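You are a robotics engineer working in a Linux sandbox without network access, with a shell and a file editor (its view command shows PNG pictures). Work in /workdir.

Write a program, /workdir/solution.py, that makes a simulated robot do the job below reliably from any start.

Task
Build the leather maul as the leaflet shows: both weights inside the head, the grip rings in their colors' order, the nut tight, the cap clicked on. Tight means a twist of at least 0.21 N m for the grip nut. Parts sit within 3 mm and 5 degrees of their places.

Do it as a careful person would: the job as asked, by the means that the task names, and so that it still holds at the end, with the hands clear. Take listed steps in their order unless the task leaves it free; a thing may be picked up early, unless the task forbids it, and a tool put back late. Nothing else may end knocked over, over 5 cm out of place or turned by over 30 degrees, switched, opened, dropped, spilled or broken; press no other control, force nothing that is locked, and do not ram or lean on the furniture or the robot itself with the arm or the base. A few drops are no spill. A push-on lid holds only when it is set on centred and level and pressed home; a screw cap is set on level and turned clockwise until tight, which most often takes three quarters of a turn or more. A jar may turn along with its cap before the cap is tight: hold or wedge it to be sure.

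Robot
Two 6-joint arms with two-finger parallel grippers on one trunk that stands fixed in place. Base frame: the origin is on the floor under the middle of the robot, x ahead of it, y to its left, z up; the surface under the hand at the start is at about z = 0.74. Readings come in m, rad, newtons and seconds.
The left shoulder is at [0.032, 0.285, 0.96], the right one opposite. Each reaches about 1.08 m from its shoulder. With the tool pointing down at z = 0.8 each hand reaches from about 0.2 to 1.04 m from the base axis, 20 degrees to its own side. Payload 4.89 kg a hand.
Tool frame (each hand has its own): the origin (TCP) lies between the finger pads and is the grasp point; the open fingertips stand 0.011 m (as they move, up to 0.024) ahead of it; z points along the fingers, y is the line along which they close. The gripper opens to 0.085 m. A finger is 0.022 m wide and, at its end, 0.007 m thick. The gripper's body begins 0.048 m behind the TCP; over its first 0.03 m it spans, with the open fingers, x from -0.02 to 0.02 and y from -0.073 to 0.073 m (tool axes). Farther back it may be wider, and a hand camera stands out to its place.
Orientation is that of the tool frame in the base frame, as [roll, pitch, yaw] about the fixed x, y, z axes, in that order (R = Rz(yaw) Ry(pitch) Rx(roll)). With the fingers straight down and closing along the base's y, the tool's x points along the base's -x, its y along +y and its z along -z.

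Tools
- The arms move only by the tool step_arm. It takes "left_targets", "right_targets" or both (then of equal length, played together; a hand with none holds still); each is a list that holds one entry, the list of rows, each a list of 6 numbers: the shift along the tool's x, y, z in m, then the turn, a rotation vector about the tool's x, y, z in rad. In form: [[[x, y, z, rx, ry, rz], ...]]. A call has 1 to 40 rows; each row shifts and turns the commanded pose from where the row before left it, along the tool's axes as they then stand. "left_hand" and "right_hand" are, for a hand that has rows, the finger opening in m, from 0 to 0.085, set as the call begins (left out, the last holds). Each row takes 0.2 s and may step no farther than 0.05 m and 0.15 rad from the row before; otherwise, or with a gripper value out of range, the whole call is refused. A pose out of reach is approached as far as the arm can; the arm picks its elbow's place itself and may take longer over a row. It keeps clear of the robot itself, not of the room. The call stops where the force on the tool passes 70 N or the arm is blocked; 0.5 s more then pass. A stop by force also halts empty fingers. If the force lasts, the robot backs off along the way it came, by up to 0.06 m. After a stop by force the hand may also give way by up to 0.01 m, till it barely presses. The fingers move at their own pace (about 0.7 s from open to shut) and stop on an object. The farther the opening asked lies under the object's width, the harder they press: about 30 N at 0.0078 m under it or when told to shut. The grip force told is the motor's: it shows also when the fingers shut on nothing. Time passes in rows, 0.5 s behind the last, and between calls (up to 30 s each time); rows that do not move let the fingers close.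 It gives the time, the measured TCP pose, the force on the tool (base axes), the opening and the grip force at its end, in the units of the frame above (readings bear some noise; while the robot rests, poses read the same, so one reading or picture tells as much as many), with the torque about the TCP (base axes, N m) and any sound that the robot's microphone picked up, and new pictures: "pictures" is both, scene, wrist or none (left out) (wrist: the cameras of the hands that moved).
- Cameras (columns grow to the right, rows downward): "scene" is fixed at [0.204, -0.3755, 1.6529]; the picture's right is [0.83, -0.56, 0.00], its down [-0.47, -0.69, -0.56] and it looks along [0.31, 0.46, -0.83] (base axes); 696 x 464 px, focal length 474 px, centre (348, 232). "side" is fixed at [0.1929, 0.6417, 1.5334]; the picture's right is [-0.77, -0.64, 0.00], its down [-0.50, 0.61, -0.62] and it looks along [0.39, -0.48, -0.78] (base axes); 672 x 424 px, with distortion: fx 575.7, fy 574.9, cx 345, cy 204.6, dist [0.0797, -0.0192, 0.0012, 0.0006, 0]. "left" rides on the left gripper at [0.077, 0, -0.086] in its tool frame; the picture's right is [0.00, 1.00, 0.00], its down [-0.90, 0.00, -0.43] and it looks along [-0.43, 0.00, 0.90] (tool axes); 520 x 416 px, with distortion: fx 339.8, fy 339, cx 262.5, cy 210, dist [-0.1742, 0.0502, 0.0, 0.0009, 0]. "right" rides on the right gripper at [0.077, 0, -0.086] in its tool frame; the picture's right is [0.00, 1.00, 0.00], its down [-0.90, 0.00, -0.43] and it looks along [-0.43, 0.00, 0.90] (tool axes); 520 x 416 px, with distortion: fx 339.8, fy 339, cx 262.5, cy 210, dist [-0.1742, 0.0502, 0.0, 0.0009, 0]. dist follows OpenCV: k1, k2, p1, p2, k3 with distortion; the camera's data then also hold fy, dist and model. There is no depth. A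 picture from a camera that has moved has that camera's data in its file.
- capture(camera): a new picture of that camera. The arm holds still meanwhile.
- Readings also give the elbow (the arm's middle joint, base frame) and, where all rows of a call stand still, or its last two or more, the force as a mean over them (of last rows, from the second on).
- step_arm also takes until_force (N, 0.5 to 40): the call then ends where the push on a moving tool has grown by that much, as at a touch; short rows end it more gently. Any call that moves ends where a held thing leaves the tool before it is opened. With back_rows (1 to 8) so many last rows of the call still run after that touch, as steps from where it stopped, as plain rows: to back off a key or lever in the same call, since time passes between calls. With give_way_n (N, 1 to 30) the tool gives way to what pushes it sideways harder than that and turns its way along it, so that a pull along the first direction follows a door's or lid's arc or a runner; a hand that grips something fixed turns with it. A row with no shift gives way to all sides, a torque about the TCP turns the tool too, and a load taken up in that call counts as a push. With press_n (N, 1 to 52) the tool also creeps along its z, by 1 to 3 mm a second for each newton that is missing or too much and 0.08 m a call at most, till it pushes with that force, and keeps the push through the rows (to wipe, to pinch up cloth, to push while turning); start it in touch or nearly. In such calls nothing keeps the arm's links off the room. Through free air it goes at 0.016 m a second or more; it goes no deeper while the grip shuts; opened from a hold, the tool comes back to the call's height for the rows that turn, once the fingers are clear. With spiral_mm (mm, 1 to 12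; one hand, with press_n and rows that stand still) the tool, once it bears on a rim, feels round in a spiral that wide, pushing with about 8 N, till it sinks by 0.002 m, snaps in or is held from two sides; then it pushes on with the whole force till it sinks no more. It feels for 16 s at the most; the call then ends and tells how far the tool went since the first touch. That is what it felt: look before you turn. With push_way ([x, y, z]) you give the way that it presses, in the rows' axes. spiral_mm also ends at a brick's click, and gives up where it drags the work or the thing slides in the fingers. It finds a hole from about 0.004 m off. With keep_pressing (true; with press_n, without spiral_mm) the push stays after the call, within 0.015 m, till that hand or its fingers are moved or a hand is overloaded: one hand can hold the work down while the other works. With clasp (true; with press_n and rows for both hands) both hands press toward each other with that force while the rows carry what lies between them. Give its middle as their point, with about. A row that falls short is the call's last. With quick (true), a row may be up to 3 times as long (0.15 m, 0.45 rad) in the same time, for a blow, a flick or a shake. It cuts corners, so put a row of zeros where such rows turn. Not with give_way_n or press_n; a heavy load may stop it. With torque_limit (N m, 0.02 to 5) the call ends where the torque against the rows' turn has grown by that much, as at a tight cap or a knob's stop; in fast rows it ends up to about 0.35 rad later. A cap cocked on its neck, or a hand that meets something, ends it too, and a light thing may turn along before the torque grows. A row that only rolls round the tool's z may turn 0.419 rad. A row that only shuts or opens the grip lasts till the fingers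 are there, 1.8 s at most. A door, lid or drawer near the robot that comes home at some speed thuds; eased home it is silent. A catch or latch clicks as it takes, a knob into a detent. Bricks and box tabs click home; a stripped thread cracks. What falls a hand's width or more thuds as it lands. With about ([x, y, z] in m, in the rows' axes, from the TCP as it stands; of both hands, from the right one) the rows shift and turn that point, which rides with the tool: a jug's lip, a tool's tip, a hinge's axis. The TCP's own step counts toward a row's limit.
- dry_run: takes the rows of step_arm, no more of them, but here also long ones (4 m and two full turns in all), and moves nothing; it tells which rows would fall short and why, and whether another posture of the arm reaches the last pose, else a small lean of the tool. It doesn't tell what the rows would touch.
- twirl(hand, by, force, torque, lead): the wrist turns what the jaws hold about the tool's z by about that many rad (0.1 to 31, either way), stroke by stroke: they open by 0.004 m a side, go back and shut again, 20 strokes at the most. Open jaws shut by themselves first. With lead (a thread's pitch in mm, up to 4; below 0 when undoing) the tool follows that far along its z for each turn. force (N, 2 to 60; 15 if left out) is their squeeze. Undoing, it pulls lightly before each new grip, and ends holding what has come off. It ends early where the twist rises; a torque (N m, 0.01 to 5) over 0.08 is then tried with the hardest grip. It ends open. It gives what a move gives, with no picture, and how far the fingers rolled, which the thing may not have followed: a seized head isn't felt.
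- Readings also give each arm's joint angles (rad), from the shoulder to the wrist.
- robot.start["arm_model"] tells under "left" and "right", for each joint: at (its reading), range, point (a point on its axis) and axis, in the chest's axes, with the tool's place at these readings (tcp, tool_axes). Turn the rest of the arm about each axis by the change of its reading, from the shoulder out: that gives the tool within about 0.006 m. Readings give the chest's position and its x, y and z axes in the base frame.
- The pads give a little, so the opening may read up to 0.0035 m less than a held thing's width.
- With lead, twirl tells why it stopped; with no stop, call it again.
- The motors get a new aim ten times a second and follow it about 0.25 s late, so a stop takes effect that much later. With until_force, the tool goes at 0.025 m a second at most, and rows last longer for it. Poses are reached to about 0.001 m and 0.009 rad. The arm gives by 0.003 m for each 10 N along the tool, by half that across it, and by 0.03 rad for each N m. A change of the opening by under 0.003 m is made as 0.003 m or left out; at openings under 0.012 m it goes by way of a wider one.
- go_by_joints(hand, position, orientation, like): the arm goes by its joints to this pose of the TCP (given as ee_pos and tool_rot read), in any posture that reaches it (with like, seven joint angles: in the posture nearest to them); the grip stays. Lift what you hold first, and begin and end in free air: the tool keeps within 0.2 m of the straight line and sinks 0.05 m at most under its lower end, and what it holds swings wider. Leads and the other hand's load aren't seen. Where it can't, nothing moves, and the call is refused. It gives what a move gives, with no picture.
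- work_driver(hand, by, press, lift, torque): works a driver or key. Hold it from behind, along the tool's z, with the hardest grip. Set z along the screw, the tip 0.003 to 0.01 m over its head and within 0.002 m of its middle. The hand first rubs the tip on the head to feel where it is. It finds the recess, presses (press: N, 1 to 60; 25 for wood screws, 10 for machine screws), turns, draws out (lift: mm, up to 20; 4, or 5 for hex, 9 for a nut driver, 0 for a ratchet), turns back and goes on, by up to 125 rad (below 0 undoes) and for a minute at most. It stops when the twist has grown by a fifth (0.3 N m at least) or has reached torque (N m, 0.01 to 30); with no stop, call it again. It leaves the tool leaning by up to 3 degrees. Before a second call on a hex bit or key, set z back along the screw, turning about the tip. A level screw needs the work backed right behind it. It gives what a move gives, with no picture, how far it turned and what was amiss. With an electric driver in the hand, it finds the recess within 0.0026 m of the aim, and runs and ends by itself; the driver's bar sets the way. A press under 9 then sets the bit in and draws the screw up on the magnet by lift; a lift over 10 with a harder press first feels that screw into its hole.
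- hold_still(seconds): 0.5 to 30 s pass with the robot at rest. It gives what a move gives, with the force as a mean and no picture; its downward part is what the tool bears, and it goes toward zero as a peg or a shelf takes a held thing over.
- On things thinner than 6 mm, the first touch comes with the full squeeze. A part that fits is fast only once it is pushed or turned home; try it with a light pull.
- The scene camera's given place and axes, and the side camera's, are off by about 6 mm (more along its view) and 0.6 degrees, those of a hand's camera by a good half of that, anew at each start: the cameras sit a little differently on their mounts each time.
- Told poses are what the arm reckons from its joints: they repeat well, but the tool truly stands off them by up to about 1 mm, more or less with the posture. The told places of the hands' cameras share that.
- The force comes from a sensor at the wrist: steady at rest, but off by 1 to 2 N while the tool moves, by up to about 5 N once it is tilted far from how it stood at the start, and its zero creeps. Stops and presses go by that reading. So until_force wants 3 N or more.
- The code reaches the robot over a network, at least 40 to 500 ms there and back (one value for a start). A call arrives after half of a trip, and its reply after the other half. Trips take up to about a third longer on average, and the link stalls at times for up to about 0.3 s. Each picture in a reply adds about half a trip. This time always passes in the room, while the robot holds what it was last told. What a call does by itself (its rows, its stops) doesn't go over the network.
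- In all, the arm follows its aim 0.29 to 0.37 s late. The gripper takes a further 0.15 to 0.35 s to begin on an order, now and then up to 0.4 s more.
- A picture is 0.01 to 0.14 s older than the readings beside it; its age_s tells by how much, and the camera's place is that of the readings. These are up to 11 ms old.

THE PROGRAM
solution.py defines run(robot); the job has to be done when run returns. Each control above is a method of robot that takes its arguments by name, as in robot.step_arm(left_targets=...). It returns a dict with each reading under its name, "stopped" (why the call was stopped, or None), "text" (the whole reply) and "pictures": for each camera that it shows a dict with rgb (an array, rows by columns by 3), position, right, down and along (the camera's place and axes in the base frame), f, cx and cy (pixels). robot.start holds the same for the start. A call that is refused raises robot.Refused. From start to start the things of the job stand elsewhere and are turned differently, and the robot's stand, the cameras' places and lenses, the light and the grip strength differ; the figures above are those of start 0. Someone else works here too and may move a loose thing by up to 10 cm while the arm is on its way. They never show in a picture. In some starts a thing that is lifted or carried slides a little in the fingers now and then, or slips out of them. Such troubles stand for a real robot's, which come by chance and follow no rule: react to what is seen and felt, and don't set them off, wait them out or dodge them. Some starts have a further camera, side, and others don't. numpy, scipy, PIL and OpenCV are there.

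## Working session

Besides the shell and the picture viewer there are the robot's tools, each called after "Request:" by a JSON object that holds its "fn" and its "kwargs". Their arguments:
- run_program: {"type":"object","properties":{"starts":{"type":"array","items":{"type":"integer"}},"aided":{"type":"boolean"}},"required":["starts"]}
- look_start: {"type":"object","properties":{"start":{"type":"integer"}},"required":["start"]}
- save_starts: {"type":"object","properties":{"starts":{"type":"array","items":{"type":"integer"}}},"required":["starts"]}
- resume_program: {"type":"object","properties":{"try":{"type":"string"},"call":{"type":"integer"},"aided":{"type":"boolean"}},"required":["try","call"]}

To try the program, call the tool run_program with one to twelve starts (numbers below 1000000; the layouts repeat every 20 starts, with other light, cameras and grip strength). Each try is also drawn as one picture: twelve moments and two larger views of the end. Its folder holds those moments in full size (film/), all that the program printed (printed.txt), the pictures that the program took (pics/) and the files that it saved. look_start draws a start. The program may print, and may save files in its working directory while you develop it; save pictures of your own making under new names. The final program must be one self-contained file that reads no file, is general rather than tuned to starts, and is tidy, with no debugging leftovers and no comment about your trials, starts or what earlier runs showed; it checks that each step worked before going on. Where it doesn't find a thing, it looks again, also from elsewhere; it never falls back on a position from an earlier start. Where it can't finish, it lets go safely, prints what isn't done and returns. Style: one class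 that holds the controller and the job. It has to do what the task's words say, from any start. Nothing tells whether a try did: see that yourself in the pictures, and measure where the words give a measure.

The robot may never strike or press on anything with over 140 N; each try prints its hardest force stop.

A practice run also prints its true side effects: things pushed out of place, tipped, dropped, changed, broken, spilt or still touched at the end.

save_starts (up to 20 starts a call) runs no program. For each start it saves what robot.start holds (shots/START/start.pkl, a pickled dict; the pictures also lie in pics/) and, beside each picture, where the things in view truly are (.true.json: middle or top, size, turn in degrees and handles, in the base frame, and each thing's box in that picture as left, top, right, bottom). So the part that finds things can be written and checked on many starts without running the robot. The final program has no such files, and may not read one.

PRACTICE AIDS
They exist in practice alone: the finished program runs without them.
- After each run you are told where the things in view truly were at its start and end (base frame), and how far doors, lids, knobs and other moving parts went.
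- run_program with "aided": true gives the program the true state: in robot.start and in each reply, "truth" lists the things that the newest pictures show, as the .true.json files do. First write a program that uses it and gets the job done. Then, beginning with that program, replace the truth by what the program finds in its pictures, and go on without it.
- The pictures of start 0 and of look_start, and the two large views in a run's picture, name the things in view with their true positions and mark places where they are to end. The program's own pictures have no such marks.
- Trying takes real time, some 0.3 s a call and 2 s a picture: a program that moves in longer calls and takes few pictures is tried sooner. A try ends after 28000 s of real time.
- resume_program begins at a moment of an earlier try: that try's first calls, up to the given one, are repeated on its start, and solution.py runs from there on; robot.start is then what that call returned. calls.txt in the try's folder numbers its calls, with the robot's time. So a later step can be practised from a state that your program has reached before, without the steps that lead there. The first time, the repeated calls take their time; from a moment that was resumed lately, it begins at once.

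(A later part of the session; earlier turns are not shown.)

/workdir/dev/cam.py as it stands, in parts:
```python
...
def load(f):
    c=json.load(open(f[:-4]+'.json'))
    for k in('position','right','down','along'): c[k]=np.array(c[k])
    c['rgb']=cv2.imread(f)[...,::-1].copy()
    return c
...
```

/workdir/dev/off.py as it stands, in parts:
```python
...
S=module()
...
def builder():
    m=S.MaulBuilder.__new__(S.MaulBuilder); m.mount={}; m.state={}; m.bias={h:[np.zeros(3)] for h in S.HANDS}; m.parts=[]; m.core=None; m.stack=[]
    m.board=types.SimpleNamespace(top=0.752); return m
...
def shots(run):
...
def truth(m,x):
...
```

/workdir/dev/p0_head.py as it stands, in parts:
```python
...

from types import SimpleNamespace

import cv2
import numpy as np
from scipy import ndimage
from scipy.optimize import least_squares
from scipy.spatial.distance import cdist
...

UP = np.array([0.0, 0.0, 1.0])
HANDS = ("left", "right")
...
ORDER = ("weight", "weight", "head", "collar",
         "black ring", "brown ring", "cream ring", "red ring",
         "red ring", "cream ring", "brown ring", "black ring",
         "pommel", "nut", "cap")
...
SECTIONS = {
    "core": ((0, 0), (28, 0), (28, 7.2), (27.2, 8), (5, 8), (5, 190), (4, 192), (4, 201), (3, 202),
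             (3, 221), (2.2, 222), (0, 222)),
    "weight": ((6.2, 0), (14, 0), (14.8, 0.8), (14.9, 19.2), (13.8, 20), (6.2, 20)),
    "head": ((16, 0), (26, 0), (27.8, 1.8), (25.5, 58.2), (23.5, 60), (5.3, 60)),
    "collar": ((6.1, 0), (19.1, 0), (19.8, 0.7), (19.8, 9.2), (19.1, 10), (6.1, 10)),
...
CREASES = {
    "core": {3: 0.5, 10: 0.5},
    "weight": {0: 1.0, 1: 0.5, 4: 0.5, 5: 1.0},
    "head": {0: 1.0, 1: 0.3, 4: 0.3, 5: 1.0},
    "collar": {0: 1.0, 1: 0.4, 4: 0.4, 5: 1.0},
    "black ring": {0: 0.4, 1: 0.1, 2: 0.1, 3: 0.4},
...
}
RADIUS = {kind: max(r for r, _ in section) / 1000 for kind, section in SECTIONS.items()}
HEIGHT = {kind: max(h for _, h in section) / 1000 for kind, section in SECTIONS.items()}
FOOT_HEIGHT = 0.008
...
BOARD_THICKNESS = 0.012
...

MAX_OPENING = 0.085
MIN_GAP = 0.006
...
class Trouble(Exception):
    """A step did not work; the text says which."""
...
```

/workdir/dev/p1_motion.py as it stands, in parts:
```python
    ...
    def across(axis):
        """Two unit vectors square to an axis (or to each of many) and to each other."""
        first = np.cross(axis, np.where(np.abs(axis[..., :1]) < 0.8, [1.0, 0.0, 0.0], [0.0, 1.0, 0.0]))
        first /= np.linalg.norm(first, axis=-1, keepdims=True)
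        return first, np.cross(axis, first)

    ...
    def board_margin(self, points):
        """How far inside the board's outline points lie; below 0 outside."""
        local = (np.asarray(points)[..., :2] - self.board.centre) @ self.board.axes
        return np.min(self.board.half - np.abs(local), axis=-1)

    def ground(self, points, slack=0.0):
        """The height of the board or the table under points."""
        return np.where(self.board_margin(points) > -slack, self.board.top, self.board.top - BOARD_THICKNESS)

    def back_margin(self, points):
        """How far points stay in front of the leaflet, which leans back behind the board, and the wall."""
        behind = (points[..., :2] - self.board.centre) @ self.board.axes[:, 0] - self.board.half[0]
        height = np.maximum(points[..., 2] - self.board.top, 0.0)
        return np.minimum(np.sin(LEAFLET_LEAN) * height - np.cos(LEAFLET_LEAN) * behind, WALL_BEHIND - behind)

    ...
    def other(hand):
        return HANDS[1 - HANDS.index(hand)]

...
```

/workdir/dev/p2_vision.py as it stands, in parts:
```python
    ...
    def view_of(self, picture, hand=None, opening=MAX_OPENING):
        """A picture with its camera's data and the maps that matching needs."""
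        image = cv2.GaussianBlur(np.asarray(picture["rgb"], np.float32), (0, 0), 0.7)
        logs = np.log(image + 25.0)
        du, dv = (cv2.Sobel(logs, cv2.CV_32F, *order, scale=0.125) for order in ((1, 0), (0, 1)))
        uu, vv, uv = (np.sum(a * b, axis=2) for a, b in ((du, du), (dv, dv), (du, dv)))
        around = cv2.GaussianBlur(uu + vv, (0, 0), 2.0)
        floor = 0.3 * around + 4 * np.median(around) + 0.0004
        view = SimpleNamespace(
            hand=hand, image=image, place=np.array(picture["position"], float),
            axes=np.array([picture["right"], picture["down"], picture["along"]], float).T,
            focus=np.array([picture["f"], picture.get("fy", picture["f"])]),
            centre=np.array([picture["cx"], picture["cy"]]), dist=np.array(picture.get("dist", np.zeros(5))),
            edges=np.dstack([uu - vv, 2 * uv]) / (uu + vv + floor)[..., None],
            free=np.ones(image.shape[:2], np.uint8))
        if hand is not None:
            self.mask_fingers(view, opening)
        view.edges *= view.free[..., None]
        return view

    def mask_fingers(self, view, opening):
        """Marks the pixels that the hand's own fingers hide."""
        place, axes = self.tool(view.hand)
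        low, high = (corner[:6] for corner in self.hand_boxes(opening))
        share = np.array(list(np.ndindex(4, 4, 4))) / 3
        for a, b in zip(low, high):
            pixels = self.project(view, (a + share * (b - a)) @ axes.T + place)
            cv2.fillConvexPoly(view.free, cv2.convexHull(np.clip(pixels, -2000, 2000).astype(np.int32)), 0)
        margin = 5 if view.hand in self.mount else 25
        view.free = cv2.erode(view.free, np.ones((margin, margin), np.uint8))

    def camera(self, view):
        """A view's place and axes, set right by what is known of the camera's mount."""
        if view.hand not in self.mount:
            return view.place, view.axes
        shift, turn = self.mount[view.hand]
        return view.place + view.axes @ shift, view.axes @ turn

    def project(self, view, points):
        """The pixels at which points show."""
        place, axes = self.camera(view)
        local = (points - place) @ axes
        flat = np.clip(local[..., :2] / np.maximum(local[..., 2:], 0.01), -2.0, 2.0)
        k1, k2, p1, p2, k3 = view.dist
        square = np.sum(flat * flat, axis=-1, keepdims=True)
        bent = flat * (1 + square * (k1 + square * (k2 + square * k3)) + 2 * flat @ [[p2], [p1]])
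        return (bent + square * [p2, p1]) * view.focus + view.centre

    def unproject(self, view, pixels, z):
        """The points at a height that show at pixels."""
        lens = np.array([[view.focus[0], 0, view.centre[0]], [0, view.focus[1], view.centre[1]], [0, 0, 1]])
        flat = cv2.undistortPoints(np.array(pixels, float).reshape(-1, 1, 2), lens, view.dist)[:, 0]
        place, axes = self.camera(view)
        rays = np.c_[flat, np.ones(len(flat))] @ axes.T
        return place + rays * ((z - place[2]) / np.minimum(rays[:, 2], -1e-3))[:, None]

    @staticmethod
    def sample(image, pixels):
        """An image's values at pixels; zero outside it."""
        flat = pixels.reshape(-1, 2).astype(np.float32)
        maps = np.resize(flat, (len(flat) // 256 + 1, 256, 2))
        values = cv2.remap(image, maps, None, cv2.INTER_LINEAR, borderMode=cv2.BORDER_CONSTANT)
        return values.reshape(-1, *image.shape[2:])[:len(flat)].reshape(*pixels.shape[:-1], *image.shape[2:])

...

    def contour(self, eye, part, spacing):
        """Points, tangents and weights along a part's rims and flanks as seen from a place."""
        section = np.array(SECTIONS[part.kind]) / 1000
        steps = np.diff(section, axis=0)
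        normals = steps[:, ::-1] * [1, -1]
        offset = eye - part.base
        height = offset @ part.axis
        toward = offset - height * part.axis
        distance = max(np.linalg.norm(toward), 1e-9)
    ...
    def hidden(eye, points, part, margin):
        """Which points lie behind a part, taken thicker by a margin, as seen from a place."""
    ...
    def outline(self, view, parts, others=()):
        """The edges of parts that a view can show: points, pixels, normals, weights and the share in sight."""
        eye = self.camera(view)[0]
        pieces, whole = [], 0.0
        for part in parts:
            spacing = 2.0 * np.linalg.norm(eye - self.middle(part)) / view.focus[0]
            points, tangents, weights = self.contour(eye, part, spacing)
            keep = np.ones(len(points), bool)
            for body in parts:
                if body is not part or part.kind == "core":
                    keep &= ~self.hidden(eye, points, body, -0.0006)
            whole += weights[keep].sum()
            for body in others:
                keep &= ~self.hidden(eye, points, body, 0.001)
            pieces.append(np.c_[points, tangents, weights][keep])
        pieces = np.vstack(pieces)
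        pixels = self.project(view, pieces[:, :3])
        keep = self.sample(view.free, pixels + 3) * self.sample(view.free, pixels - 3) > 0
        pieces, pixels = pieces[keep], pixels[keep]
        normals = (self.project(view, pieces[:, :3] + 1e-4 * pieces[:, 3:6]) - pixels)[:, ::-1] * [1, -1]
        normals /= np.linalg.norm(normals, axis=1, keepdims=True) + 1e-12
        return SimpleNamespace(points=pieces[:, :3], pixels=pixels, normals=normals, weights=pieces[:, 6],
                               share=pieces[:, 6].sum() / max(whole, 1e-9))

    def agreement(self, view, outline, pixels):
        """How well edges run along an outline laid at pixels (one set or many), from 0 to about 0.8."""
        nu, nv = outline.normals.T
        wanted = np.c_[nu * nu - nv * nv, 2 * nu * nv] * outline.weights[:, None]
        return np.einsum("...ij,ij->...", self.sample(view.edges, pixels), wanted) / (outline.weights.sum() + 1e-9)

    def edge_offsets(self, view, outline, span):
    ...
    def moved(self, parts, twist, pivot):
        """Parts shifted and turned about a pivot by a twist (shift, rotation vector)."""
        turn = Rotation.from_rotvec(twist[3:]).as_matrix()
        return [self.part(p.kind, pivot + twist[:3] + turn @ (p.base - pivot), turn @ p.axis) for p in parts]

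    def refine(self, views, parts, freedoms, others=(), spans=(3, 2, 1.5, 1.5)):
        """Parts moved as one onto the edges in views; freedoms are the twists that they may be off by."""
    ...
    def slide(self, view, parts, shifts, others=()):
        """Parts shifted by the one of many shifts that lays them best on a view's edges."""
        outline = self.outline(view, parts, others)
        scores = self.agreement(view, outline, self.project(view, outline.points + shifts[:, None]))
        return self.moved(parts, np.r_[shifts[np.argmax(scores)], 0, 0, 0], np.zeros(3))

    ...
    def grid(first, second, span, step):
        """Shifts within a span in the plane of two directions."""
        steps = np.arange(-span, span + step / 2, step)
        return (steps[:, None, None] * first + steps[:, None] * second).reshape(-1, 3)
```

```bash
cd /workdir; python3 - <<'E'
s=open('dev/p0_head.py').read()
s=s.replace('''RADIUS = {''','''# The range of each kind's colour against the board's: logs of green, of red over green, of blue over green.
BRASS = ((-1.0, 0.05, -0.9), (0.75, 0.55, -0.35))
BRIGHT_STEEL = ((-0.8, 0.0, -0.15), (0.8, 0.24, -0.03))
COLOURS = {
    "core": BRIGHT_STEEL,
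    "weight": ((-0.8, 0.08, -0.04), (0.3, 0.17, 0.04)),
    "head": ((0.1, 0.05, -0.2), (0.85, 0.16, -0.09)),
    "collar": BRASS,
    "black ring": ((-1.8, 0.08, -0.16), (-0.8, 0.2, -0.04)),
    "brown ring": ((-1.3, 0.54, -0.7), (-0.4, 0.68, -0.42)),
    "cream ring": ((-0.2, 0.1, -0.36), (0.55, 0.25, -0.26)),
    "red ring": ((-1.7, 1.0, -0.2), (-0.8, 1.45, -0.08)),
    "pommel": BRIGHT_STEEL,
    "nut": BRASS,
    "cap": ((-1.4, 0.05, -0.1), (-0.25, 0.15, -0.02)),
}
ONE_WAY_UP = ("core", "head", "nut", "cap")
RADIUS = {''',1)
s=s.replace('''MAX_OPENING = 0.085''','''TILE = 56
LIKELY = 0.42

MAX_OPENING = 0.085''',1)
s=s.replace('UP = np.array([0.0, 0.0, 1.0])','AHEAD, LEFT, UP = np.eye(3)')
open('dev/p0_head.py','w').write(s)

s=open('dev/p2_vision.py').read()
s=s.replace('''        view.edges *= view.free[..., None]
''','''        view.edges *= view.free[..., None]
        tints = self.tints(image)
        view.board = ((np.abs(tints[..., 2] - tints[..., 1] - 0.17) < 0.17) & (tints[..., 1] < 0.03)
                      & (tints[..., 0] > 4.0) & (view.free > 0))
        if view.board.mean() > 0.03:
            self.board_tint[hand] = np.median(tints[view.board], axis=0)
        view.tint, view.peaks = self.board_tint.get(hand, np.median(tints, axis=(0, 1))), {}
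''')
s=s.replace('''    def mask_fingers(''','''    @staticmethod
    def tints(colours):
        """Colours as logs of green, of red over green and of blue over green."""
        red, green, blue = np.moveaxis(np.log(colours + 8.0), -1, 0)
        return np.stack([green, red - green, blue - green], axis=-1)

    def mask_fingers(''')
s=s.replace('''        normals = (self.project(view, pieces[:, :3] + 1e-4 * pieces[:, 3:6]) - pixels)[:, ::-1] * [1, -1]
        normals /= np.linalg.norm(normals, axis=1, keepdims=True) + 1e-12
        return SimpleNamespace(points=pieces[:, :3], pixels=pixels, normals=normals, weights=pieces[:, 6],
                               share=pieces[:, 6].sum() / max(whole, 1e-9))

    def agreement(self, view, outline, pixels):
        """How well edges run along an outline laid at pixels (one set or many), from 0 to about 0.8."""
        nu, nv = outline.normals.T
        wanted = np.c_[nu * nu - nv * nv, 2 * nu * nv] * outline.weights[:, None]
        return np.einsum("...ij,ij->...", self.sample(view.edges, pixels), wanted) / (outline.weights.sum() + 1e-9)
''','''        outline = self.traced(view, pieces[:, :3], pieces[:, 3:6], pieces[:, 6])
        outline.share = outline.weights.sum() / max(whole, 1e-9)
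        return outline

    def traced(self, view, points, tangents, weights):
        """An outline in a view; its pattern is what the view's edges hold along it where it fits."""
        pixels = self.project(view, points)
        du, dv = (self.project(view, points + 1e-4 * tangents) - pixels).T
        nu, nv = np.array([dv, -du]) / (np.hypot(du, dv) + 1e-12)
        pattern = np.c_[nu * nu - nv * nv, 2 * nu * nv] * (weights / (weights.sum() + 1e-9))[:, None]
        return SimpleNamespace(points=points, pixels=pixels, normals=np.c_[nu, nv], weights=weights, pattern=pattern)

    def agreement(self, view, outline, pixels):
        """How well edges run along an outline laid at pixels (one set or many), from 0 to about 0.8."""
        return np.einsum("...ij,ij->...", self.sample(view.edges, pixels), outline.pattern)
''')
s=s.replace('''        pieces, pixels = pieces[keep], pixels[keep]
''','''        pieces = pieces[keep]
''')
s=s.replace('''        flat = pixels.reshape(-1, 2).astype(np.float32)
        maps = np.resize(flat, (len(flat) // 256 + 1, 256, 2))
''','''        flat = pixels.reshape(-1, 2)
        maps = np.zeros((len(flat) // 256 + 1, 256, 2), np.float32)
        maps.reshape(-1, 2)[:len(flat)] = flat
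''')
s+='''
    def colour_fit(self, view, part):
        """How well the colour that a view shows where a part lies suits its kind, from 0 to 1."""
        eye, middle = self.camera(view)[0], self.middle(part)
        toward = (eye - middle) / np.linalg.norm(eye - middle)
        rise = toward @ part.axis
        angles = np.linspace(0, 2 * np.pi, 16, endpoint=False)[:, None]
        if abs(rise) > 0.5:
            u, v = self.across(part.axis)
            points = (middle + np.sign(rise) * (middle - part.base)
                      + 0.7 * RADIUS[part.kind] * (np.cos(angles) * u + np.sin(angles) * v))
        else:
            outward = (toward - rise * part.axis) / np.sqrt(1 - rise ** 2)
            points = middle + RADIUS[part.kind] * outward + 0.6 * np.cos(angles) * (middle - part.base)
        tint = np.median(self.tints(self.sample(view.image, self.project(view, points))), axis=0) - view.tint
        off = (tint - np.clip(tint, *COLOURS[part.kind])) / [0.4, 0.13, 0.13]
        return np.exp(-0.5 * off @ off * (1.0 if part.axis[2] > 0.95 else 0.3))

    def rating(self, views, part, others=()):
        """How well a part's outline and colour fit the views that show it; None if none does."""
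        ratings, weights = [], []
        for view in views:
            outline = self.outline(view, [part], others)
            if outline.share > (0.3 if part.kind == "core" else 0.6):
                colour = self.colour_fit(view, part) if outline.share > 0.8 else 0.9
                ratings.append(self.agreement(view, outline, outline.pixels) * (0.4 + 0.6 * colour))
                weights.append(outline.share ** 4)
        return np.average(ratings, weights=weights) if ratings else None
'''
open('dev/p2_vision.py','w').write(s)

s=open('dev/off.py').read()
s=s.replace("m.mount={}; m.state={};","m.mount={}; m.board_tint={}; m.sightings=[]; m.state={};")
open('dev/off.py','w').write(s)
E
cat > dev/p3_find.py <<'E'

    # --------------------------------------------------------- finding things

    def find_board(self, views):
        """Lays the board's outline round the largest patch of its colour."""
        step, corner = 0.002, np.array([0.2, -0.8])
        cells = np.moveaxis(np.mgrid[0:500, 0:800], 0, -1) * step + corner
        points = np.dstack([cells, np.full(cells.shape[:2], self.board.top)])
        votes = np.zeros(cells.shape[:2], np.float32)
        for view in views:
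            votes += self.sample((2.0 * view.board - view.free).astype(np.float32), self.project(view, points))
        labels, count = ndimage.label(ndimage.binary_opening(votes > 0, iterations=3))
        sizes = np.bincount(labels.ravel(), minlength=2)[1:]
        if sizes.max() * step ** 2 < 0.03:
            raise Trouble("the board is not to be seen")
        patch = cells[labels == np.argmax(sizes) + 1]
        angle = np.radians((cv2.minAreaRect(patch.astype(np.float32))[2] + 45) % 90 - 45)
        axes = np.array([[np.cos(angle), -np.sin(angle)], [np.sin(angle), np.cos(angle)]])
        low, high = np.percentile(patch @ axes, [0.5, 99.5], axis=0)
        self.board.centre, self.board.axes, self.board.half = axes @ (low + high) / 2, axes, (high - low) / 1.98

    def settled(self, kind, place, axis):
        """A part with its middle over a place, resting on the board or the table."""
        height = self.ground(place)
        if kind == "core" and abs(axis[2]) < 0.5:
            level = np.r_[axis[:2] / np.linalg.norm(axis[:2]), 0.0]
            fall = height + RADIUS[kind] - self.ground(place + HEIGHT[kind] * level) - 0.003
            axis = Rotation.from_rotvec(np.cross(UP, level) * fall / HEIGHT[kind]).apply(level)
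        elif 0.3 < axis[2] < 0.99:
            height = self.board.top - BOARD_THICKNESS
        half = self.middle(self.part(kind, np.zeros(3), axis))
        height = height + abs(half[2]) + RADIUS[kind] * np.hypot(*axis[:2])
        return self.part(kind, np.r_[place[:2], height] - half, axis)

    def odd_axes(self, kind, place):
        """The ways that a part may lie at a place other than upright: on its side, or leaning on the board."""
        count = 36 if kind == "core" else 24
        angles = np.arange(count if kind in ONE_WAY_UP else count // 2) * 2 * np.pi / count
        axes = [np.array([np.cos(angle), np.sin(angle), 0.0]) for angle in angles]
        if kind == "core":
            return axes
        if kind in ONE_WAY_UP:
            axes.append(-UP)
        local = (place[:2] - self.board.centre) @ self.board.axes
        for i in np.flatnonzero(np.abs(np.abs(local) - self.board.half) < 0.07):
            outward = np.r_[self.board.axes[:, i] * np.sign(local[i]), 0.0]
            axes += [np.cos(tilt) * UP + np.sin(tilt) * outward for tilt in np.radians([20, 32, 44, 58])]
        return axes

    def peaks(self, view, kind, odd):
        """Where in a view the outline of a kind fits best, upright or not: (score, pixel, axis) each."""
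        if (kind, odd) in view.peaks:
            return view.peaks[kind, odd]
        eye, found, reach = self.camera(view)[0], [], 110
        edges = np.pad(view.edges, ((reach, reach + TILE), (reach, reach + TILE), (0, 0)))
        corners = np.mgrid[0:view.free.shape[1]:TILE, 0:view.free.shape[0]:TILE].reshape(2, -1).T
        for corner, place in zip(corners, self.unproject(view, corners + TILE / 2, self.board.top + 0.01)):
            if self.board_margin(place) < -0.3 or self.behind(place) > 0.06:
                continue
            for axis in self.odd_axes(kind, place) if odd else [UP]:
                part = self.settled(kind, place, axis)
                part.base += self.unproject(view, corner + TILE / 2, self.middle(part)[2])[0] - self.middle(part)
                points, tangents, weights = self.contour(eye, part, 0.002)
                near = (points - part.base) @ part.axis < (0.061 if odd or kind != "core" else 0.02)
                outline = self.traced(view, points[near], tangents[near], weights[near])
                offsets = np.round(outline.pixels - corner - TILE / 2).astype(int)
                if np.abs(offsets).max() >= reach:
                    continue
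                low, high = offsets.min(axis=0), offsets.max(axis=0) + 1
                pattern = np.zeros((*(high - low)[::-1], 2), np.float32)
                np.add.at(pattern, tuple((offsets - low).T[::-1]), outline.pattern)
                (u0, v0), (u1, v1) = corner + reach + low, corner + reach + high + TILE - 1
                scores = cv2.matchTemplate(edges[v0:v1, u0:u1], pattern, cv2.TM_CCORR)
                for _ in range(1 if odd else 2):
                    _, score, _, pixel = cv2.minMaxLoc(scores)
                    found.append((score, corner + pixel, axis))
                    cv2.circle(scores, pixel, 15, 0.0, -1)
        view.peaks[kind, odd] = sorted((peak for peak in found if peak[0] > 0.3), key=lambda peak: -peak[0])
        return view.peaks[kind, odd]

    def guesses(self, view, kind, odd, known=()):
        """The likeliest parts of a kind in one view, away from known ones, as (rating, part)."""
        found = []
        for score, pixel, axis in self.peaks(view, kind, odd):
            part = self.settled(kind, self.unproject(view, pixel, self.board.top + 0.01)[0], axis)
            for _ in range(2):
                part = self.settled(kind, self.unproject(view, pixel, self.middle(part)[2])[0], axis)
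            if self.behind(part.base) < 0.03 and not any(self.overlap(part, other) for other in known):
                found.append((score * (0.4 + 0.6 * self.colour_fit(view, part)), part))
        found.sort(key=lambda guess: -guess[0])
        return [guess for guess in found[:6] if guess[0] > 0.28]

    def overlap(self, one, other):
        """Whether two parts would have to be in the same place."""
        apart = np.linalg.norm((self.middle(one) - self.middle(other))[:2])
        return apart < 0.55 * (RADIUS[one.kind] + RADIUS[other.kind])

    def polish(self, views, part, others=(), span=0.005):
        """A loose part laid onto the edges in views, within what its way of resting allows."""
        shares = [self.outline(view, [part], others).share for view in views]
        if max(shares) < 0.3:
            return part
        best = views[int(np.argmax(np.round(shares, 1) + 1e-3 * np.arange(len(views))))]
        views = [view for view, share in zip(views, shares) if share > 0.3]
        freedoms = [np.r_[0.003 * way, 0, 0, 0] for way in (AHEAD, LEFT)]
        if part.kind == "core" and part.axis[2] < 0.5:
            turned = [self.moved([part], np.r_[0, 0, 0, angle * UP], self.middle(part))[0]
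                      for angle in np.radians(np.arange(-8, 8.1, 0.5))]
            part = max(turned, key=lambda core: self.rating(views, core, others) or 0.0)
        if abs(part.axis[2]) < 0.99:
            hinge = np.cross(UP, part.axis) / np.hypot(*part.axis[:2])
            leaning = part.axis[2] > 0.3
            freedoms += [np.r_[0, 0, 0, 0.1 * UP], np.r_[0, 0, 0, (0.1 if leaning else 0.01) * hinge],
                         np.r_[(0.001 if leaning else 0.0003) * UP, 0, 0, 0]]
        parts = self.slide(best, [part], self.grid(AHEAD, LEFT, span, 0.001), others)
        return self.refine(views, parts, freedoms, others)[0]

    def take_stock(self, views, wanted):
        """Finds wanted kinds in views, upright ones first; gives back the kinds that it did not find."""
        wanted = list(wanted)
        for odd, enough in ((False, 0.58), (True, LIKELY)):
            known, rated = self.bodies(), []
            for kind in sorted(set(wanted)):
                guesses = [guess for view in views for way in {False, odd}
                           for guess in self.guesses(view, kind, way, known)]
                tried = []
                for _, part in sorted(guesses, key=lambda guess: -guess[0]):
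                    if len(tried) < 10 and not any(np.linalg.norm(part.base - other.base) < 0.006
                                                   and part.axis @ other.axis > 0.99 for other in tried):
                        tried.append(part)
                        part = self.polish(views, part, known)
                        rated.append((self.rating(views, part, known) or 0.0, part))
            for rating, part in sorted(rated, key=lambda pair: -pair[0]):
                doubtful = not odd and abs(self.board_margin(part.base)) < 0.008
                if (rating > enough and not doubtful and part.kind in wanted
                        and not any(self.overlap(part, other) for other in self.bodies())):
                    part.rating = rating
                    wanted.remove(part.kind)
                    self.enter(part)
        return wanted

    def enter(self, part):
        if part.kind == "core":
            self.core = part
        else:
            self.parts.append(part)

    def bodies(self, but=None):
        """All parts whose places are known, but one."""
        return [part for part in (*self.parts, *self.maul()) if part is not but]

    def maul(self):
        """The core and the parts on it."""
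        if self.core is None:
            return []
        return [self.core, *(self.seated(index) for index in range(self.built))]

    def seat(self, index):
        """How high over the core's underside the part with this index in the order belongs."""
        below = [kind for kind in ORDER[:index] if kind != "weight" or index < 2]
        return FOOT_HEIGHT + sum(HEIGHT[kind] for kind in below)

    def seated(self, index):
        return self.part(ORDER[index], self.core.base + self.seat(index) * self.core.axis, self.core.axis)

    # ----------------------------------------------------------- calibration

    def note_sighting(self, view, part, seen):
        """Notes where a view shows the top of a part that stands on the board."""
        if seen.axis[2] > 0.999 and seen.kind != "core" and self.board_margin(seen.base) > 0.008:
            pixel = self.project(view, seen.base + HEIGHT[seen.kind] * UP)
            self.sightings.append(SimpleNamespace(view=view, part=part, pixel=pixel))

    def first_sightings(self, views):
        """Notes the plainly upright parts in each view, and which of them are the same."""
        same = []
        for view in views:
            rated = []
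            for kind in sorted(set(ORDER)):
                for _, part in self.guesses(view, kind, False)[:3]:
                    part = self.polish([view], part)
                    if self.outline(view, [part]).share > 0.9:
                        rated.append((self.rating([view], part), part))
            taken = []
            for rating, part in sorted(rated, key=lambda pair: -pair[0]):
                if rating > 0.55 and not any(self.overlap(part, other) for other in taken):
                    taken.append(part)
                    same.append(next((other for other in same if other.kind == part.kind
                                      and self.overlap(part, other)), part))
                    self.note_sighting(view, same[-1], part)

    def calibrate(self, hand):
        """Finds how a hand's camera sits on its mount: all its sightings of a part have to meet."""
        groups = {}
        for sighting in self.sightings:
            if sighting.view.hand == hand:
                groups.setdefault(id(sighting.view), []).append(sighting)
        sightings = [sighting for group in groups.values() for sighting in group]
        same = np.array([[one.part is other.part for other in sightings] for one in sightings], float)
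        heights = [np.array([self.board.top + HEIGHT[one.part.kind] for one in group]) for group in groups.values()]
        noise = np.array([0.0001 + 0.0006 * (one.view.place[2] - self.board.top) for one in sightings])

        def misses(values):
            self.mount[hand] = (0.004 * values[:3], Rotation.from_rotvec(0.007 * values[3:]).as_matrix())
            if not sightings:
                return values
            places = np.vstack([self.unproject(group[0].view, [one.pixel for one in group], z)[:, :2]
                                for group, z in zip(groups.values(), heights)])
            means = (same / noise ** 2) @ places / (same @ noise ** -2)[:, None]
            return np.r_[((places - means) / noise[:, None]).ravel(), values]

        start = least_squares(misses, np.zeros(6), loss="soft_l1", diff_step=None).x
        misses(least_squares(misses, start, loss="cauchy", f_scale=2.0).x)
E
python3 - <<'E'
s=open('/workdir/dev/p1_motion.py').read()
s=s.replace('''    def back_margin(self, points):''','''    def behind(self, points):
        """How far points lie behind the board's far edge."""
        return (points[..., :2] - self.board.centre) @ self.board.axes[:, 0] - self.board.half[0]

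    def back_margin(self, points):''')
s=s.replace('''        behind = (points[..., :2] - self.board.centre) @ self.board.axes[:, 0] - self.board.half[0]
        height =''','''        behind = self.behind(points)
        height =''')
open('/workdir/dev/p1_motion.py','w').write(s)
E
cat > tmp/sv.py <<'E'
import sys,pickle,os,time; sys.path.insert(0,'/workdir/dev')
from off import *
MO=pickle.load(open('/workdir/tmp/mounts.pkl','rb'))
runs=sorted(glob.glob('/workdir/runs/010_*')+glob.glob('/workdir/runs/007_*')+glob.glob('/workdir/runs/005_*'))
if len(sys.argv)>1: runs=[r for r in runs if any(r.endswith(a) for a in sys.argv[1:])]
for run in runs:
    m=builder(); m.built=0; t=time.time(); sh=[x for x in shots(run) if x['tag']=='survey']
    V=[view(m,x) for x in sh]
    for v in V: v.place=v.place+MO[run][v.hand][1]
    m.find_board(V); m.first_sightings(V); t1=time.time()
    for h in S.HANDS: m.calibrate(h)
    m.find_board(V); t2=time.time()
    left=m.take_stock(V,('core',)+S.ORDER)
    print(run[-11:],'t',round(t1-t),round(t2-t1),round(time.time()-t2),'board',m.board.centre*1000,m.board.half*2000,round(np.degrees(np.arctan2(m.board.axes[1,0],m.board.axes[0,0])),1),'sight',len(m.sightings),'MISSING' if left else '',left)
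    print('    mount err',*[a for h in S.HANDS for a in((m.mount[h][0]-MO[run][h][0][0])*1000,np.degrees(Rot.from_matrix(m.mount[h][1]@MO[run][h][0][1].T).as_rotvec()))])
    T=[p for x in sh for p in truth(m,x)]; out=[]
    for p in m.bodies():
        c=p.base+p.axis*S.HEIGHT[p.kind]/2
        q=min((q for q in T if q.kind==p.kind),key=lambda q:np.linalg.norm(q.base+[0,0,S.HEIGHT[q.kind]/2]-c)); e=(c-q.base-[0,0,S.HEIGHT[q.kind]/2])*1000; tilt=np.degrees(np.arccos(p.axis[2]))
        if np.linalg.norm(e)>1.5 or p.rating<0.6 or tilt>1 or q.tilt>1: out.append(f'{p.kind} {p.rating:.2f} e{e.round(1)} tilt {tilt:.0f}/{q.tilt}')
    print('   ',*out,sep=' | ')
E
time python3 tmp/sv.py 5_start7 5_start14 5_start4
```

```text
Still running in the background as job /tmp/bash_jobs.1000/c8ef1fb37c1a (pid 2773).
```

```bash
cd /workdir; cat /tmp/bash_jobs.1000/c8ef1fb37c1a/stdout /tmp/bash_jobs.1000/c8ef1fb37c1a/stderr; top -bn1 | head -12; kill -- -$(cat /tmp/bash_jobs.1000/c8ef1fb37c1a/pid); sleep 1; timeout -s INT 100 python3 -u tmp/sv.py 0_start3 2>&1 | tail -20
```

```text
005_start14 t 53 2 74 board [695.  -9.] [325.25 834.34] 0.0 sight 40  []
    mount err [ 0.2  -1.68 -0.19] [-0.24  0.01 -0.2 ] [-0.04 -0.42 -0.34] [-0.07  0.01 -0.02]
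    | weight 0.68 e[-0.3 -0.8  0.8] tilt 90/90
/005_start4 t 51 1 75 board [695.  41.] [325.25 834.34] 0.0 sight 35  []
    mount err [-1.05 -1.79 -1.04] [-0.27  0.09  0.18] [0.09 1.64 0.48] [ 0.24 -0.01  0.01]
    | brown ring 0.76 e[-0.7  0.1 -1.8] tilt 36/36
/005_start7 t 57 1 267 board [745.  -9.] [325.25 830.3 ] 0.0 sight 45  []
    mount err [-0.25 -2.04 -0.11] [-0.27  0.04 -0.06] [ 0.63 -0.29 -0.49] [-0.05 -0.09 -0.01]
    | core 0.56 e[-0.3  0.1  0.1] tilt 96/97

real	9m42.276s
user	9m33.325s
sys	0m6.479s
top - 04:16:05 up  1:55,  0 users,  load average: 0.93, 0.91, 0.64
Tasks: 79 total, 1 running, 78 sleep, 0 d-sleep, 0 stopped, 0 zombie
%Cpu(s):  0.0 us,  2.1 sy,  0.0 ni, 87.5 id,  4.2 wa,  0.0 hi,  0.0 si,  6.2 st 
MiB Mem :   3984.7 total,   3639.8 free,    334.6 used,    231.4 buff/cache     
MiB Swap:      0.0 total,      0.0 free,      0.0 used.   3650.2 avail Mem 

  PID USER      PR  NI    VIRT    RES    SHR S  %CPU  %MEM     TIME+ COMMAND
  440 root      20   0    5544   1076    960 S   4.8   0.0   0:01.77 memfd:sea+
 2802 agent     20   0    8484   5568   3312 R   4.8   0.1   0:00.03 top
    1 root      10 -10   62436  11640   9204 S   0.0   0.3   0:18.32 process_a+
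    2 root      20   0       0      0      0 S   0.0   0.0   0:00.01 kthreadd
    3 root      20   0       0      0      0 S   0.0   0.0   0:00.00 pool_work+
/010_start3 t 57 1 15 board [695.  40.] [325.25 836.36] 0.0 sight 45  []
    mount err [ 0.07  1.84 -0.86] [ 0.24  0.05 -0.22] [0.83 1.18 0.18] [ 0.16 -0.11 -0.08]
   bash: kill: (-2773) - No such process
```

```bash
cd /workdir; python3 -m cProfile -o tmp/prof.out tmp/sv.py 0_start3 >/dev/null; python3 -c "
import pstats; pstats.Stats('tmp/prof.out').sort_stats('cumtime').print_stats(28)" | cut -c1-150 | tail -32
```

```text
   ncalls  tottime  percall  cumtime  percall filename:lineno(function)
    528/1    0.011    0.000   81.372   81.372 {built-in method builtins.exec}
        1    0.003    0.003   81.372   81.372 tmp/sv.py:1(<module>)
      126    0.048    0.000   61.700    0.490 /workdir/tmp/built.py:723(guesses)
      126    1.360    0.011   59.387    0.471 /workdir/tmp/built.py:692(peaks)
        1    0.006    0.006   58.365   58.365 /workdir/tmp/built.py:816(first_sightings)
     4414   42.355    0.010   42.355    0.010 {matchTemplate}
        1    0.005    0.005   19.138   19.138 /workdir/tmp/built.py:760(take_stock)
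     8194    6.351    0.001   17.135    0.002 /workdir/tmp/built.py:478(contour)
      251    0.024    0.000   12.531    0.050 /workdir/tmp/built.py:740(polish)
     3780    0.470    0.000   11.548    0.003 /workdir/tmp/built.py:530(outline)
      251    0.284    0.001    8.609    0.034 /workdir/tmp/built.py:584(refine)
    24023    4.277    0.000    5.964    0.000 /workdir/tmp/built.py:440(project)
     8194    0.625    0.000    3.979    0.000 /workdir/tmp/built.py:553(traced)
      244    0.018    0.000    2.800    0.011 /workdir/tmp/built.py:633(rating)
        2    0.164    0.082    1.997    0.999 /workdir/tmp/built.py:646(find_board)
   181805    1.868    0.000    1.868    0.000 {method 'reduce' of 'numpy.ufunc' objects}
     8548    0.457    0.000    1.677    0.000 /workdir/tmp/built.py:450(unproject)
     1583    0.197    0.000    1.660    0.001 /workdir/tmp/built.py:616(colour_fit)
      251    0.103    0.000    1.606    0.006 /workdir/tmp/built.py:604(slide)
     8002    0.377    0.000    1.451    0.000 /workdir/tmp/built.py:664(settled)
     1928    0.507    0.000    1.361    0.001 /workdir/tmp/built.py:565(edge_offsets)
    650/2    0.010    0.000    1.245    0.623 <frozen importlib._bootstrap>:1349(_find_and_load)
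    648/2    0.006    0.000    1.245    0.623 <frozen importlib._bootstrap>:1304(_find_and_load_unlocked)
    619/2    0.005    0.000    1.245    0.622 <frozen importlib._bootstrap>:911(_load_unlocked)
```

```bash
cd /workdir; python3 - <<'E'
s=open('dev/p0_head.py').read()
s=s.replace('from types import','from functools import cache\nfrom types import')
s=s.replace('import numpy as np\n','import numpy as np\nfrom numpy.lib.stride_tricks import sliding_window_view\n')
open('dev/p0_head.py','w').write(s)

s=open('dev/p2_vision.py').read()
a=s.index('    def contour('); b=s.index('    @staticmethod\n    def hidden(')
s=s[:a]+'''    @staticmethod
    @cache
    def samples(kind, spacing):
        """Samples along a kind's rims and along its section, some mm apart, each as columns."""
        section = np.array(SECTIONS[kind]) / 1000
        steps = np.diff(section, axis=0)
        lengths = np.linalg.norm(steps, axis=1)
        ways = steps / lengths[:, None]
        rims, flanks = [], []
        for i, (r, h) in enumerate(section):
            count = int(2000 * np.pi * r / spacing) + 6
            sides = np.r_[ways[max(i - 1, 0)], ways[min(i, len(ways) - 1)]]
            rims += [(r, h, np.cos(angle), np.sin(angle), *sides, CREASES[kind].get(i, 0.0))
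                     for angle in (np.arange(count) + 0.5) * 2 * np.pi / count]
        for corner, way, length in zip(section, ways, lengths):
            count = int(1000 * length / spacing) if abs(way[1]) > 0.1 else 0
            flanks += [(*(corner + way * length * (i + 0.5) / count), *way, side)
                       for i in range(count) for side in (-1, 1)]
        return np.array(rims).T, np.array(flanks).T

    def contour(self, eye, part, spacing):
        """Points, tangents and weights along a part's rims and flanks as seen from a place."""
        height = (eye - part.base) @ part.axis
        toward = eye - part.base - height * part.axis
        distance = np.linalg.norm(toward) + 1e-12
        u = toward / distance if distance > 1e-6 else self.across(part.axis)[0]
        frame = np.array([u, np.cross(part.axis, u), part.axis])
        rims, flanks = self.samples(part.kind, spacing)
        r, h, cos, sin, dr, dh, next_dr, next_dh, crease = rims
        before = (distance * cos - r) * dh > (height - h) * dr
        after = (distance * cos - r) * next_dh > (height - h) * next_dr
        rims = np.array([r * cos, r * sin, h, -sin, cos, 0 * h, np.where(before & after, crease, before | after)])
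        r, h, dr, dh, side = flanks
        cos = (r + (height - h) * dr / dh) / distance
        sin = side * np.sqrt(np.maximum(1 - cos ** 2, 0.0))
        flanks = np.array([r * cos, r * sin, h, dr * cos, dr * sin, dh, np.abs(cos) < 0.98])
        rows = np.hstack([rims, flanks]).T
        rows = rows[rows[:, 6] > 0]
        return part.base + rows[:, :3] @ frame, rows[:, 3:6] @ frame, rows[:, 6]

'''+s[b:]
s=s.replace("spacing = 2.0 * np.linalg.norm(eye - self.middle(part)) / view.focus[0]","spacing = np.clip(np.round(4000 * np.linalg.norm(eye - self.middle(part)) / view.focus[0]) / 2, 0.5, 3)")
a=s.index('        flat = np.clip(local'); b=s.index('    def unproject')
s=s[:a]+'''        depth = np.maximum(local[..., 2], 0.01)
        x, y = (np.minimum(np.maximum(local[..., i] / depth, -2.0), 2.0) for i in (0, 1))
        k1, k2, p1, p2, k3 = view.dist
        square = x * x + y * y
        scale = 1 + square * (k1 + square * (k2 + square * k3)) + 2 * (p2 * x + p1 * y)
        return np.stack([x * scale + p2 * square, y * scale + p1 * square], axis=-1) * view.focus + view.centre

'''+s[b:]
s=s.replace('''            for body in others:
                keep &= ~self.hidden(eye, points, body, 0.001)''','''            for body in others:
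                if body.kind == "core" or part.kind == "core" or np.linalg.norm(body.base - part.base) < 0.25:
                    keep &= ~self.hidden(eye, points, body, 0.001)''')
s=s.replace('''        view.tint, view.peaks =''','''        view.tint, view.peaks =''')
open('dev/p2_vision.py','w').write(s)

s=open('dev/p3_find.py').read()
a=s.index('    def peaks('); b=s.index('    def guesses(')
s=s[:a]+'''    def peaks(self, view, kind, odd):
        """Where in a view the outline of a kind fits best, upright or not: (score, pixel, axis) each."""
        key = (SECTIONS[kind], odd)
        if key in view.peaks:
            return view.peaks[key]
        eye, found, rim = self.camera(view)[0], [], 2 * TILE
        edges = np.pad(np.moveaxis(view.edges, 2, 0), ((0, 0), (rim, rim + TILE), (rim, rim + TILE)))
        windows = sliding_window_view(edges, (TILE, TILE), axis=(1, 2))
        corners = np.mgrid[0:view.free.shape[1]:TILE, 0:view.free.shape[0]:TILE].reshape(2, -1).T
        for corner, place in zip(corners, self.unproject(view, corners + TILE / 2, self.board.top + 0.01)):
            plain = np.hypot(*windows[:, corner[1] + rim, corner[0] + rim]).max() < 0.6
            if plain or self.board_margin(place) < -0.3 or self.behind(place) > 0.06:
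                continue
            for axis in self.odd_axes(kind, place) if odd else [UP]:
                part = self.settled(kind, place, axis)
                middle = self.middle(part)
                part.base += (middle[2] - eye[2]) / (place[2] - eye[2]) * (place - eye) + eye - middle
                points, tangents, weights = self.contour(eye, part, 3.0)
                near = (points - part.base) @ part.axis < (0.061 if odd or kind != "core" else 0.02)
                outline = self.traced(view, points[near], tangents[near], weights[near])
                u, v = np.clip(np.round(outline.pixels - TILE / 2 - corner).astype(int), -rim, rim - 1).T
                scores = np.tensordot(outline.pattern.T.astype(np.float32),
                                      windows[:, corner[1] + rim + v, corner[0] + rim + u])
                for _ in range(1 if odd else 2):
                    _, score, _, pixel = cv2.minMaxLoc(scores)
                    found.append((score, corner + pixel, axis))
                    cv2.circle(scores, pixel, 15, 0.0, -1)
        view.peaks[key] = sorted((peak for peak in found if peak[0] > 0.3), key=lambda peak: -peak[0])[:60]
        return view.peaks[key]

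'''+s[b:]
open('dev/p3_find.py','w').write(s)
E
export OMP_NUM_THREADS=1; python3 -m cProfile -o tmp/prof.out tmp/sv.py 5_start14; python3 -c "
import pstats; pstats.Stats('tmp/prof.out').sort_stats('cumtime').print_stats(22)" | cut -c1-150 | tail -25
```

```text
005_start14 t 12 1 19 board [695.  -9.] [325.25 834.34] 0.0 sight 40  []
    mount err [ 0.18 -1.59 -0.29] [-0.23  0.01 -0.2 ] [-0.02 -0.42 -0.37] [-0.07  0.   -0.02]
    | weight 0.68 e[-0.3 -0.8  0.8] tilt 90/90
   ncalls  tottime  percall  cumtime  percall filename:lineno(function)
    528/1    0.010    0.000   33.632   33.632 {built-in method builtins.exec}
        1    0.001    0.001   33.632   33.632 tmp/sv.py:1(<module>)
      138    0.052    0.000   20.702    0.150 /workdir/tmp/built.py:733(guesses)
        1    0.005    0.005   19.475   19.475 /workdir/tmp/built.py:770(take_stock)
      138    4.752    0.034   18.266    0.132 /workdir/tmp/built.py:703(peaks)
        1    0.006    0.006   10.497   10.497 /workdir/tmp/built.py:826(first_sightings)
      260    0.023    0.000    7.488    0.029 /workdir/tmp/built.py:750(polish)
     4055    0.457    0.000    5.602    0.001 /workdir/tmp/built.py:540(outline)
    30586    3.852    0.000    5.447    0.000 /workdir/tmp/built.py:442(project)
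      260    0.267    0.001    5.339    0.021 /workdir/tmp/built.py:595(refine)
    11237    2.163    0.000    4.534    0.000 /workdir/tmp/built.py:501(contour)
    11237    0.716    0.000    4.410    0.000 /workdir/tmp/built.py:564(traced)
    87660    3.130    0.000    3.130    0.000 {method 'reshape' of 'numpy.ndarray' objects}
        2    0.164    0.082    1.877    0.938 /workdir/tmp/built.py:657(find_board)
    11958    0.398    0.000    1.830    0.000 /workdir/tmp/built.py:675(settled)
      245    0.015    0.000    1.552    0.006 /workdir/tmp/built.py:644(rating)
     1633    0.180    0.000    1.466    0.001 /workdir/tmp/built.py:627(colour_fit)
     2076    0.440    0.000    1.226    0.001 /workdir/tmp/built.py:576(edge_offsets)
```

```bash
cd /workdir; export OMP_NUM_THREADS=1 OPENBLAS_NUM_THREADS=1; (python3 tmp/sv.py 5_start7 5_start4 5_start10 7_start1 0_start0 0_start2 0_start3 > tmp/o1.txt 2>&1 & python3 tmp/sv.py 0_start8 0_start9 0_start10 0_start11 0_start12 0_start13 0_start16 > tmp/o2.txt 2>&1; wait); cat tmp/o1.txt tmp/o2.txt
```

```text
005_start10 t 9 1 34 board [644.14  40.57] [325.67 834.38] -0.2 sight 41  []
    mount err [-0.88  0.88  0.79] [0.14 0.04 0.22] [ 0.17 -1.15 -0.03] [-0.18  0.   -0.11]
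   
/005_start4 t 11 2 15 board [695.  41.] [325.25 834.34] 0.0 sight 35  []
    mount err [-1.   -1.8  -0.89] [-0.27  0.08  0.18] [-0.06  1.81  0.55] [0.26 0.   0.04]
    | brown ring 0.76 e[-0.6  0.1 -1.8] tilt 36/36
/005_start7 t 11 1 38 board [745.  -9.] [325.25 830.3 ] 0.0 sight 45  []
    mount err [-0.15 -2.02 -0.05] [-0.27  0.03 -0.06] [ 0.63 -0.26 -0.57] [-0.05 -0.09 -0.01]
    | core 0.57 e[-0.4  0.2  0.2] tilt 96/97
/007_start1 t 9 1 3 board [637.  38.] [325.25 832.32] 0.0 sight 39  []
    mount err [ 1.15  1.03 -1.45] [ 0.09 -0.13 -0.04] [0.84 0.67 0.17] [ 0.1  -0.09 -0.13]
   
/010_start0 t 5 0 3 board [645.  89.] [325.25 834.34] 0.0 sight 41  []
    mount err [ 0.18  1.79 -0.33] [ 0.28 -0.02  0.05] [-0.39 -0.83  0.16] [-0.11  0.06  0.  ]
   
/010_start2 t 6 1 4 board [695.  39.] [325.25 834.34] 0.0 sight 41  []
    mount err [ 0.01  1.3  -0.65] [0.15 0.03 0.  ] [0.26 0.4  0.09] [ 0.06 -0.01 -0.08]
   
/010_start3 t 7 0 3 board [695.  40.] [325.25 836.36] 0.0 sight 45  []
    mount err [-0.03  1.8  -0.9 ] [ 0.24  0.06 -0.22] [0.83 1.14 0.17] [ 0.15 -0.11 -0.09]
   
010_start10 t 9 1 5 board [644.  41.] [327.27 834.34] 0.0 sight 41  []
    mount err [-0.08  1.41 -0.22] [ 0.2   0.07 -0.18] [-0.56 -0.78 -0.09] [-0.11  0.06  0.09]
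   
010_start11 t 6 0 16 board [645. -60.] [325.25 836.36] 0.0 sight 35  []
    mount err [ 0.55  1.03 -0.63] [ 0.13 -0.1  -0.01] [-0.46 -0.26 -1.16] [-0.08  0.07 -0.04]
   
010_start12 t 11 1 16 board [785.  30.] [325.25 836.36] 0.0 sight 38 MISSING ['black ring']
    mount err [ 1.85  0.39 -1.62] [-0.01 -0.33  0.18] [ 0.85  0.67 -2.53] [-0.   -0.08 -0.12]
    | cap 0.84 e[ 0.8 -2.2  0. ] tilt 0/0 | red ring 0.81 e[1.7 0.4 0. ] tilt 0/0 | weight 0.58 e[-0.4 -0.4  0. ] tilt 0/0
010_start13 t 10 1 7 board [745.  40.] [325.25 836.36] 0.0 sight 40  []
    mount err [ 0.9   0.23 -0.36] [ 0.05 -0.14  0.01] [ 0.78  0.56 -0.87] [ 0.05 -0.13  0.13]
   
010_start16 t 10 1 4 board [ 695.   -109.46] [325.25 833.41] 0.0 sight 38  []
    mount err [ 0.61 -0.49 -0.15] [-0.05 -0.06 -0.16] [ 0.71  0.87 -0.3 ] [ 0.12 -0.13  0.09]
   
/010_start8 t 5 0 4 board [644.  89.] [323.23 834.34] 0.0 sight 41  []
    mount err [-0.15  1.02  0.05] [ 0.13  0.09 -0.32] [ 0.93  0.73 -0.07] [ 0.11 -0.14  0.02]
    | weight 0.60 e[-0.5 -0.8  0. ] tilt 0/0
/010_start9 t 9 1 15 board [695.  41.] [325.25 834.34] 0.0 sight 40  []
    mount err [ 0.46  0.81 -0.6 ] [ 0.07 -0.07  0.04] [ 0.19  1.3  -1.35] [ 0.13 -0.03 -0.09]
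   
```

```bash
cd /workdir; for s in 0 2 3 8 9 10 11 12 13 16; do echo -n "$s: "; for h in left right; do grep " grip $h" runs/010_start$s/log.txt | sed 's/.* op //' | awk '$1>0.01{printf "%.0f ", $2}'; echo -n " | "; done; echo; done; grep -h -i "twirl\|twist" runs/008_start1/log.txt | cut -c1-420 | head; grep -h "snap\|pull\|touch" runs/009_start1/log.txt | cut -c1-330
```

```text
0: 30 30 30 30 30 30 29 30  | 30 30 29 30 30  | 
2: 39 39 38 38 39 39 38 39  | 39 39 38 38 38 39  | 
3: 20 20 20 19 19 19  | 20 20 20 20 20 19 19  | 
8: 33 33 33 33 33 33 32 33  | 33 33 33 33 32 33  | 
9: 44 45 44 45 44 44 44 45 45  | 45 45 45 44 45 45  | 
10: 26 26 25 25  | 26 26 26 26 25 26 26 26 26 26  | 
11: 36 36 36 36 36  |  | 
12: 44 44 43 43 44 44 44  | 44 44 44 43 44 44 43 45  | 
13: 34 34 33 34  | 34 34 34 33 34 33 34 33 34 33  | 
16: 45 44 45 44 44 45  | 45 45 45 44 45 45 44 45 45  | 
398.6 twirl left [ 5.1060e-01  5.1300e-02  9.8380e-01 -3.0786e+00 -3.0000e-03] F [1.0, -2.0, -0.5] T [0.29, 0.15, 0.02] op 0.0413 0.0 fingers rolled: 12.497 | strokes: 5
450.0 twirl left [ 5.1130e-01  5.1700e-02  9.8200e-01 -3.0146e+00  2.0000e-03] F [0.9, -0.9, -0.2] T [0.14, 0.12, 0.01] op 0.0413 0.1 fingers rolled: 12.497 | strokes: 5
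503.2 twirl left [ 0.5114  0.0515  0.9803 -2.9446  0.004 ] F [0.4, -0.9, -1.2] T [0.14, 0.06, 0.02] op 0.0413 0.1 fingers rolled: 12.497 | strokes: 5
528.0 twirl left [ 0.5109  0.0518  0.9804  0.3126 -0.    ] F [0.4, -0.6, 0.1] T [0.1, 0.08, 0.02] op 0.0413 0.1 fingers rolled: 0.803 | strokes: 2 | stopped: the twist at the wrist rose to the torque asked for
462.4 touch left [ 5.118e-01  5.140e-02  9.937e-01  6.000e-04 -2.000e-03] F [0.4, -1.5, 1.5] T [0.22, 0.04, 0.01] op 0.0216 43.9 stopped in row 10 (left hand): the force on the tool changed by as much as was asked; the commanded pose now lies on the row's line, as far along as the tool got
466.8 press16 left [ 5.117e-01  5.130e-02  9.927e-01 -4.000e-04 -5.000e-03] F [-0.3, -0.1, 16.5] T [0.22, 0.13, 0.0] op 0.0216 43.8 heard: snap
470.3 pull left [ 5.119e-01  5.130e-02  9.927e-01  6.000e-04 -4.000e-03] F [0.3, -0.5, 0.7] T [0.09, 0.08, 0.0] op 0.0216 43.7 stopped in row 2 (left hand): the force on the tool changed by as much as was asked; the commanded pose now lies on the row's line, as far along as the tool got
```

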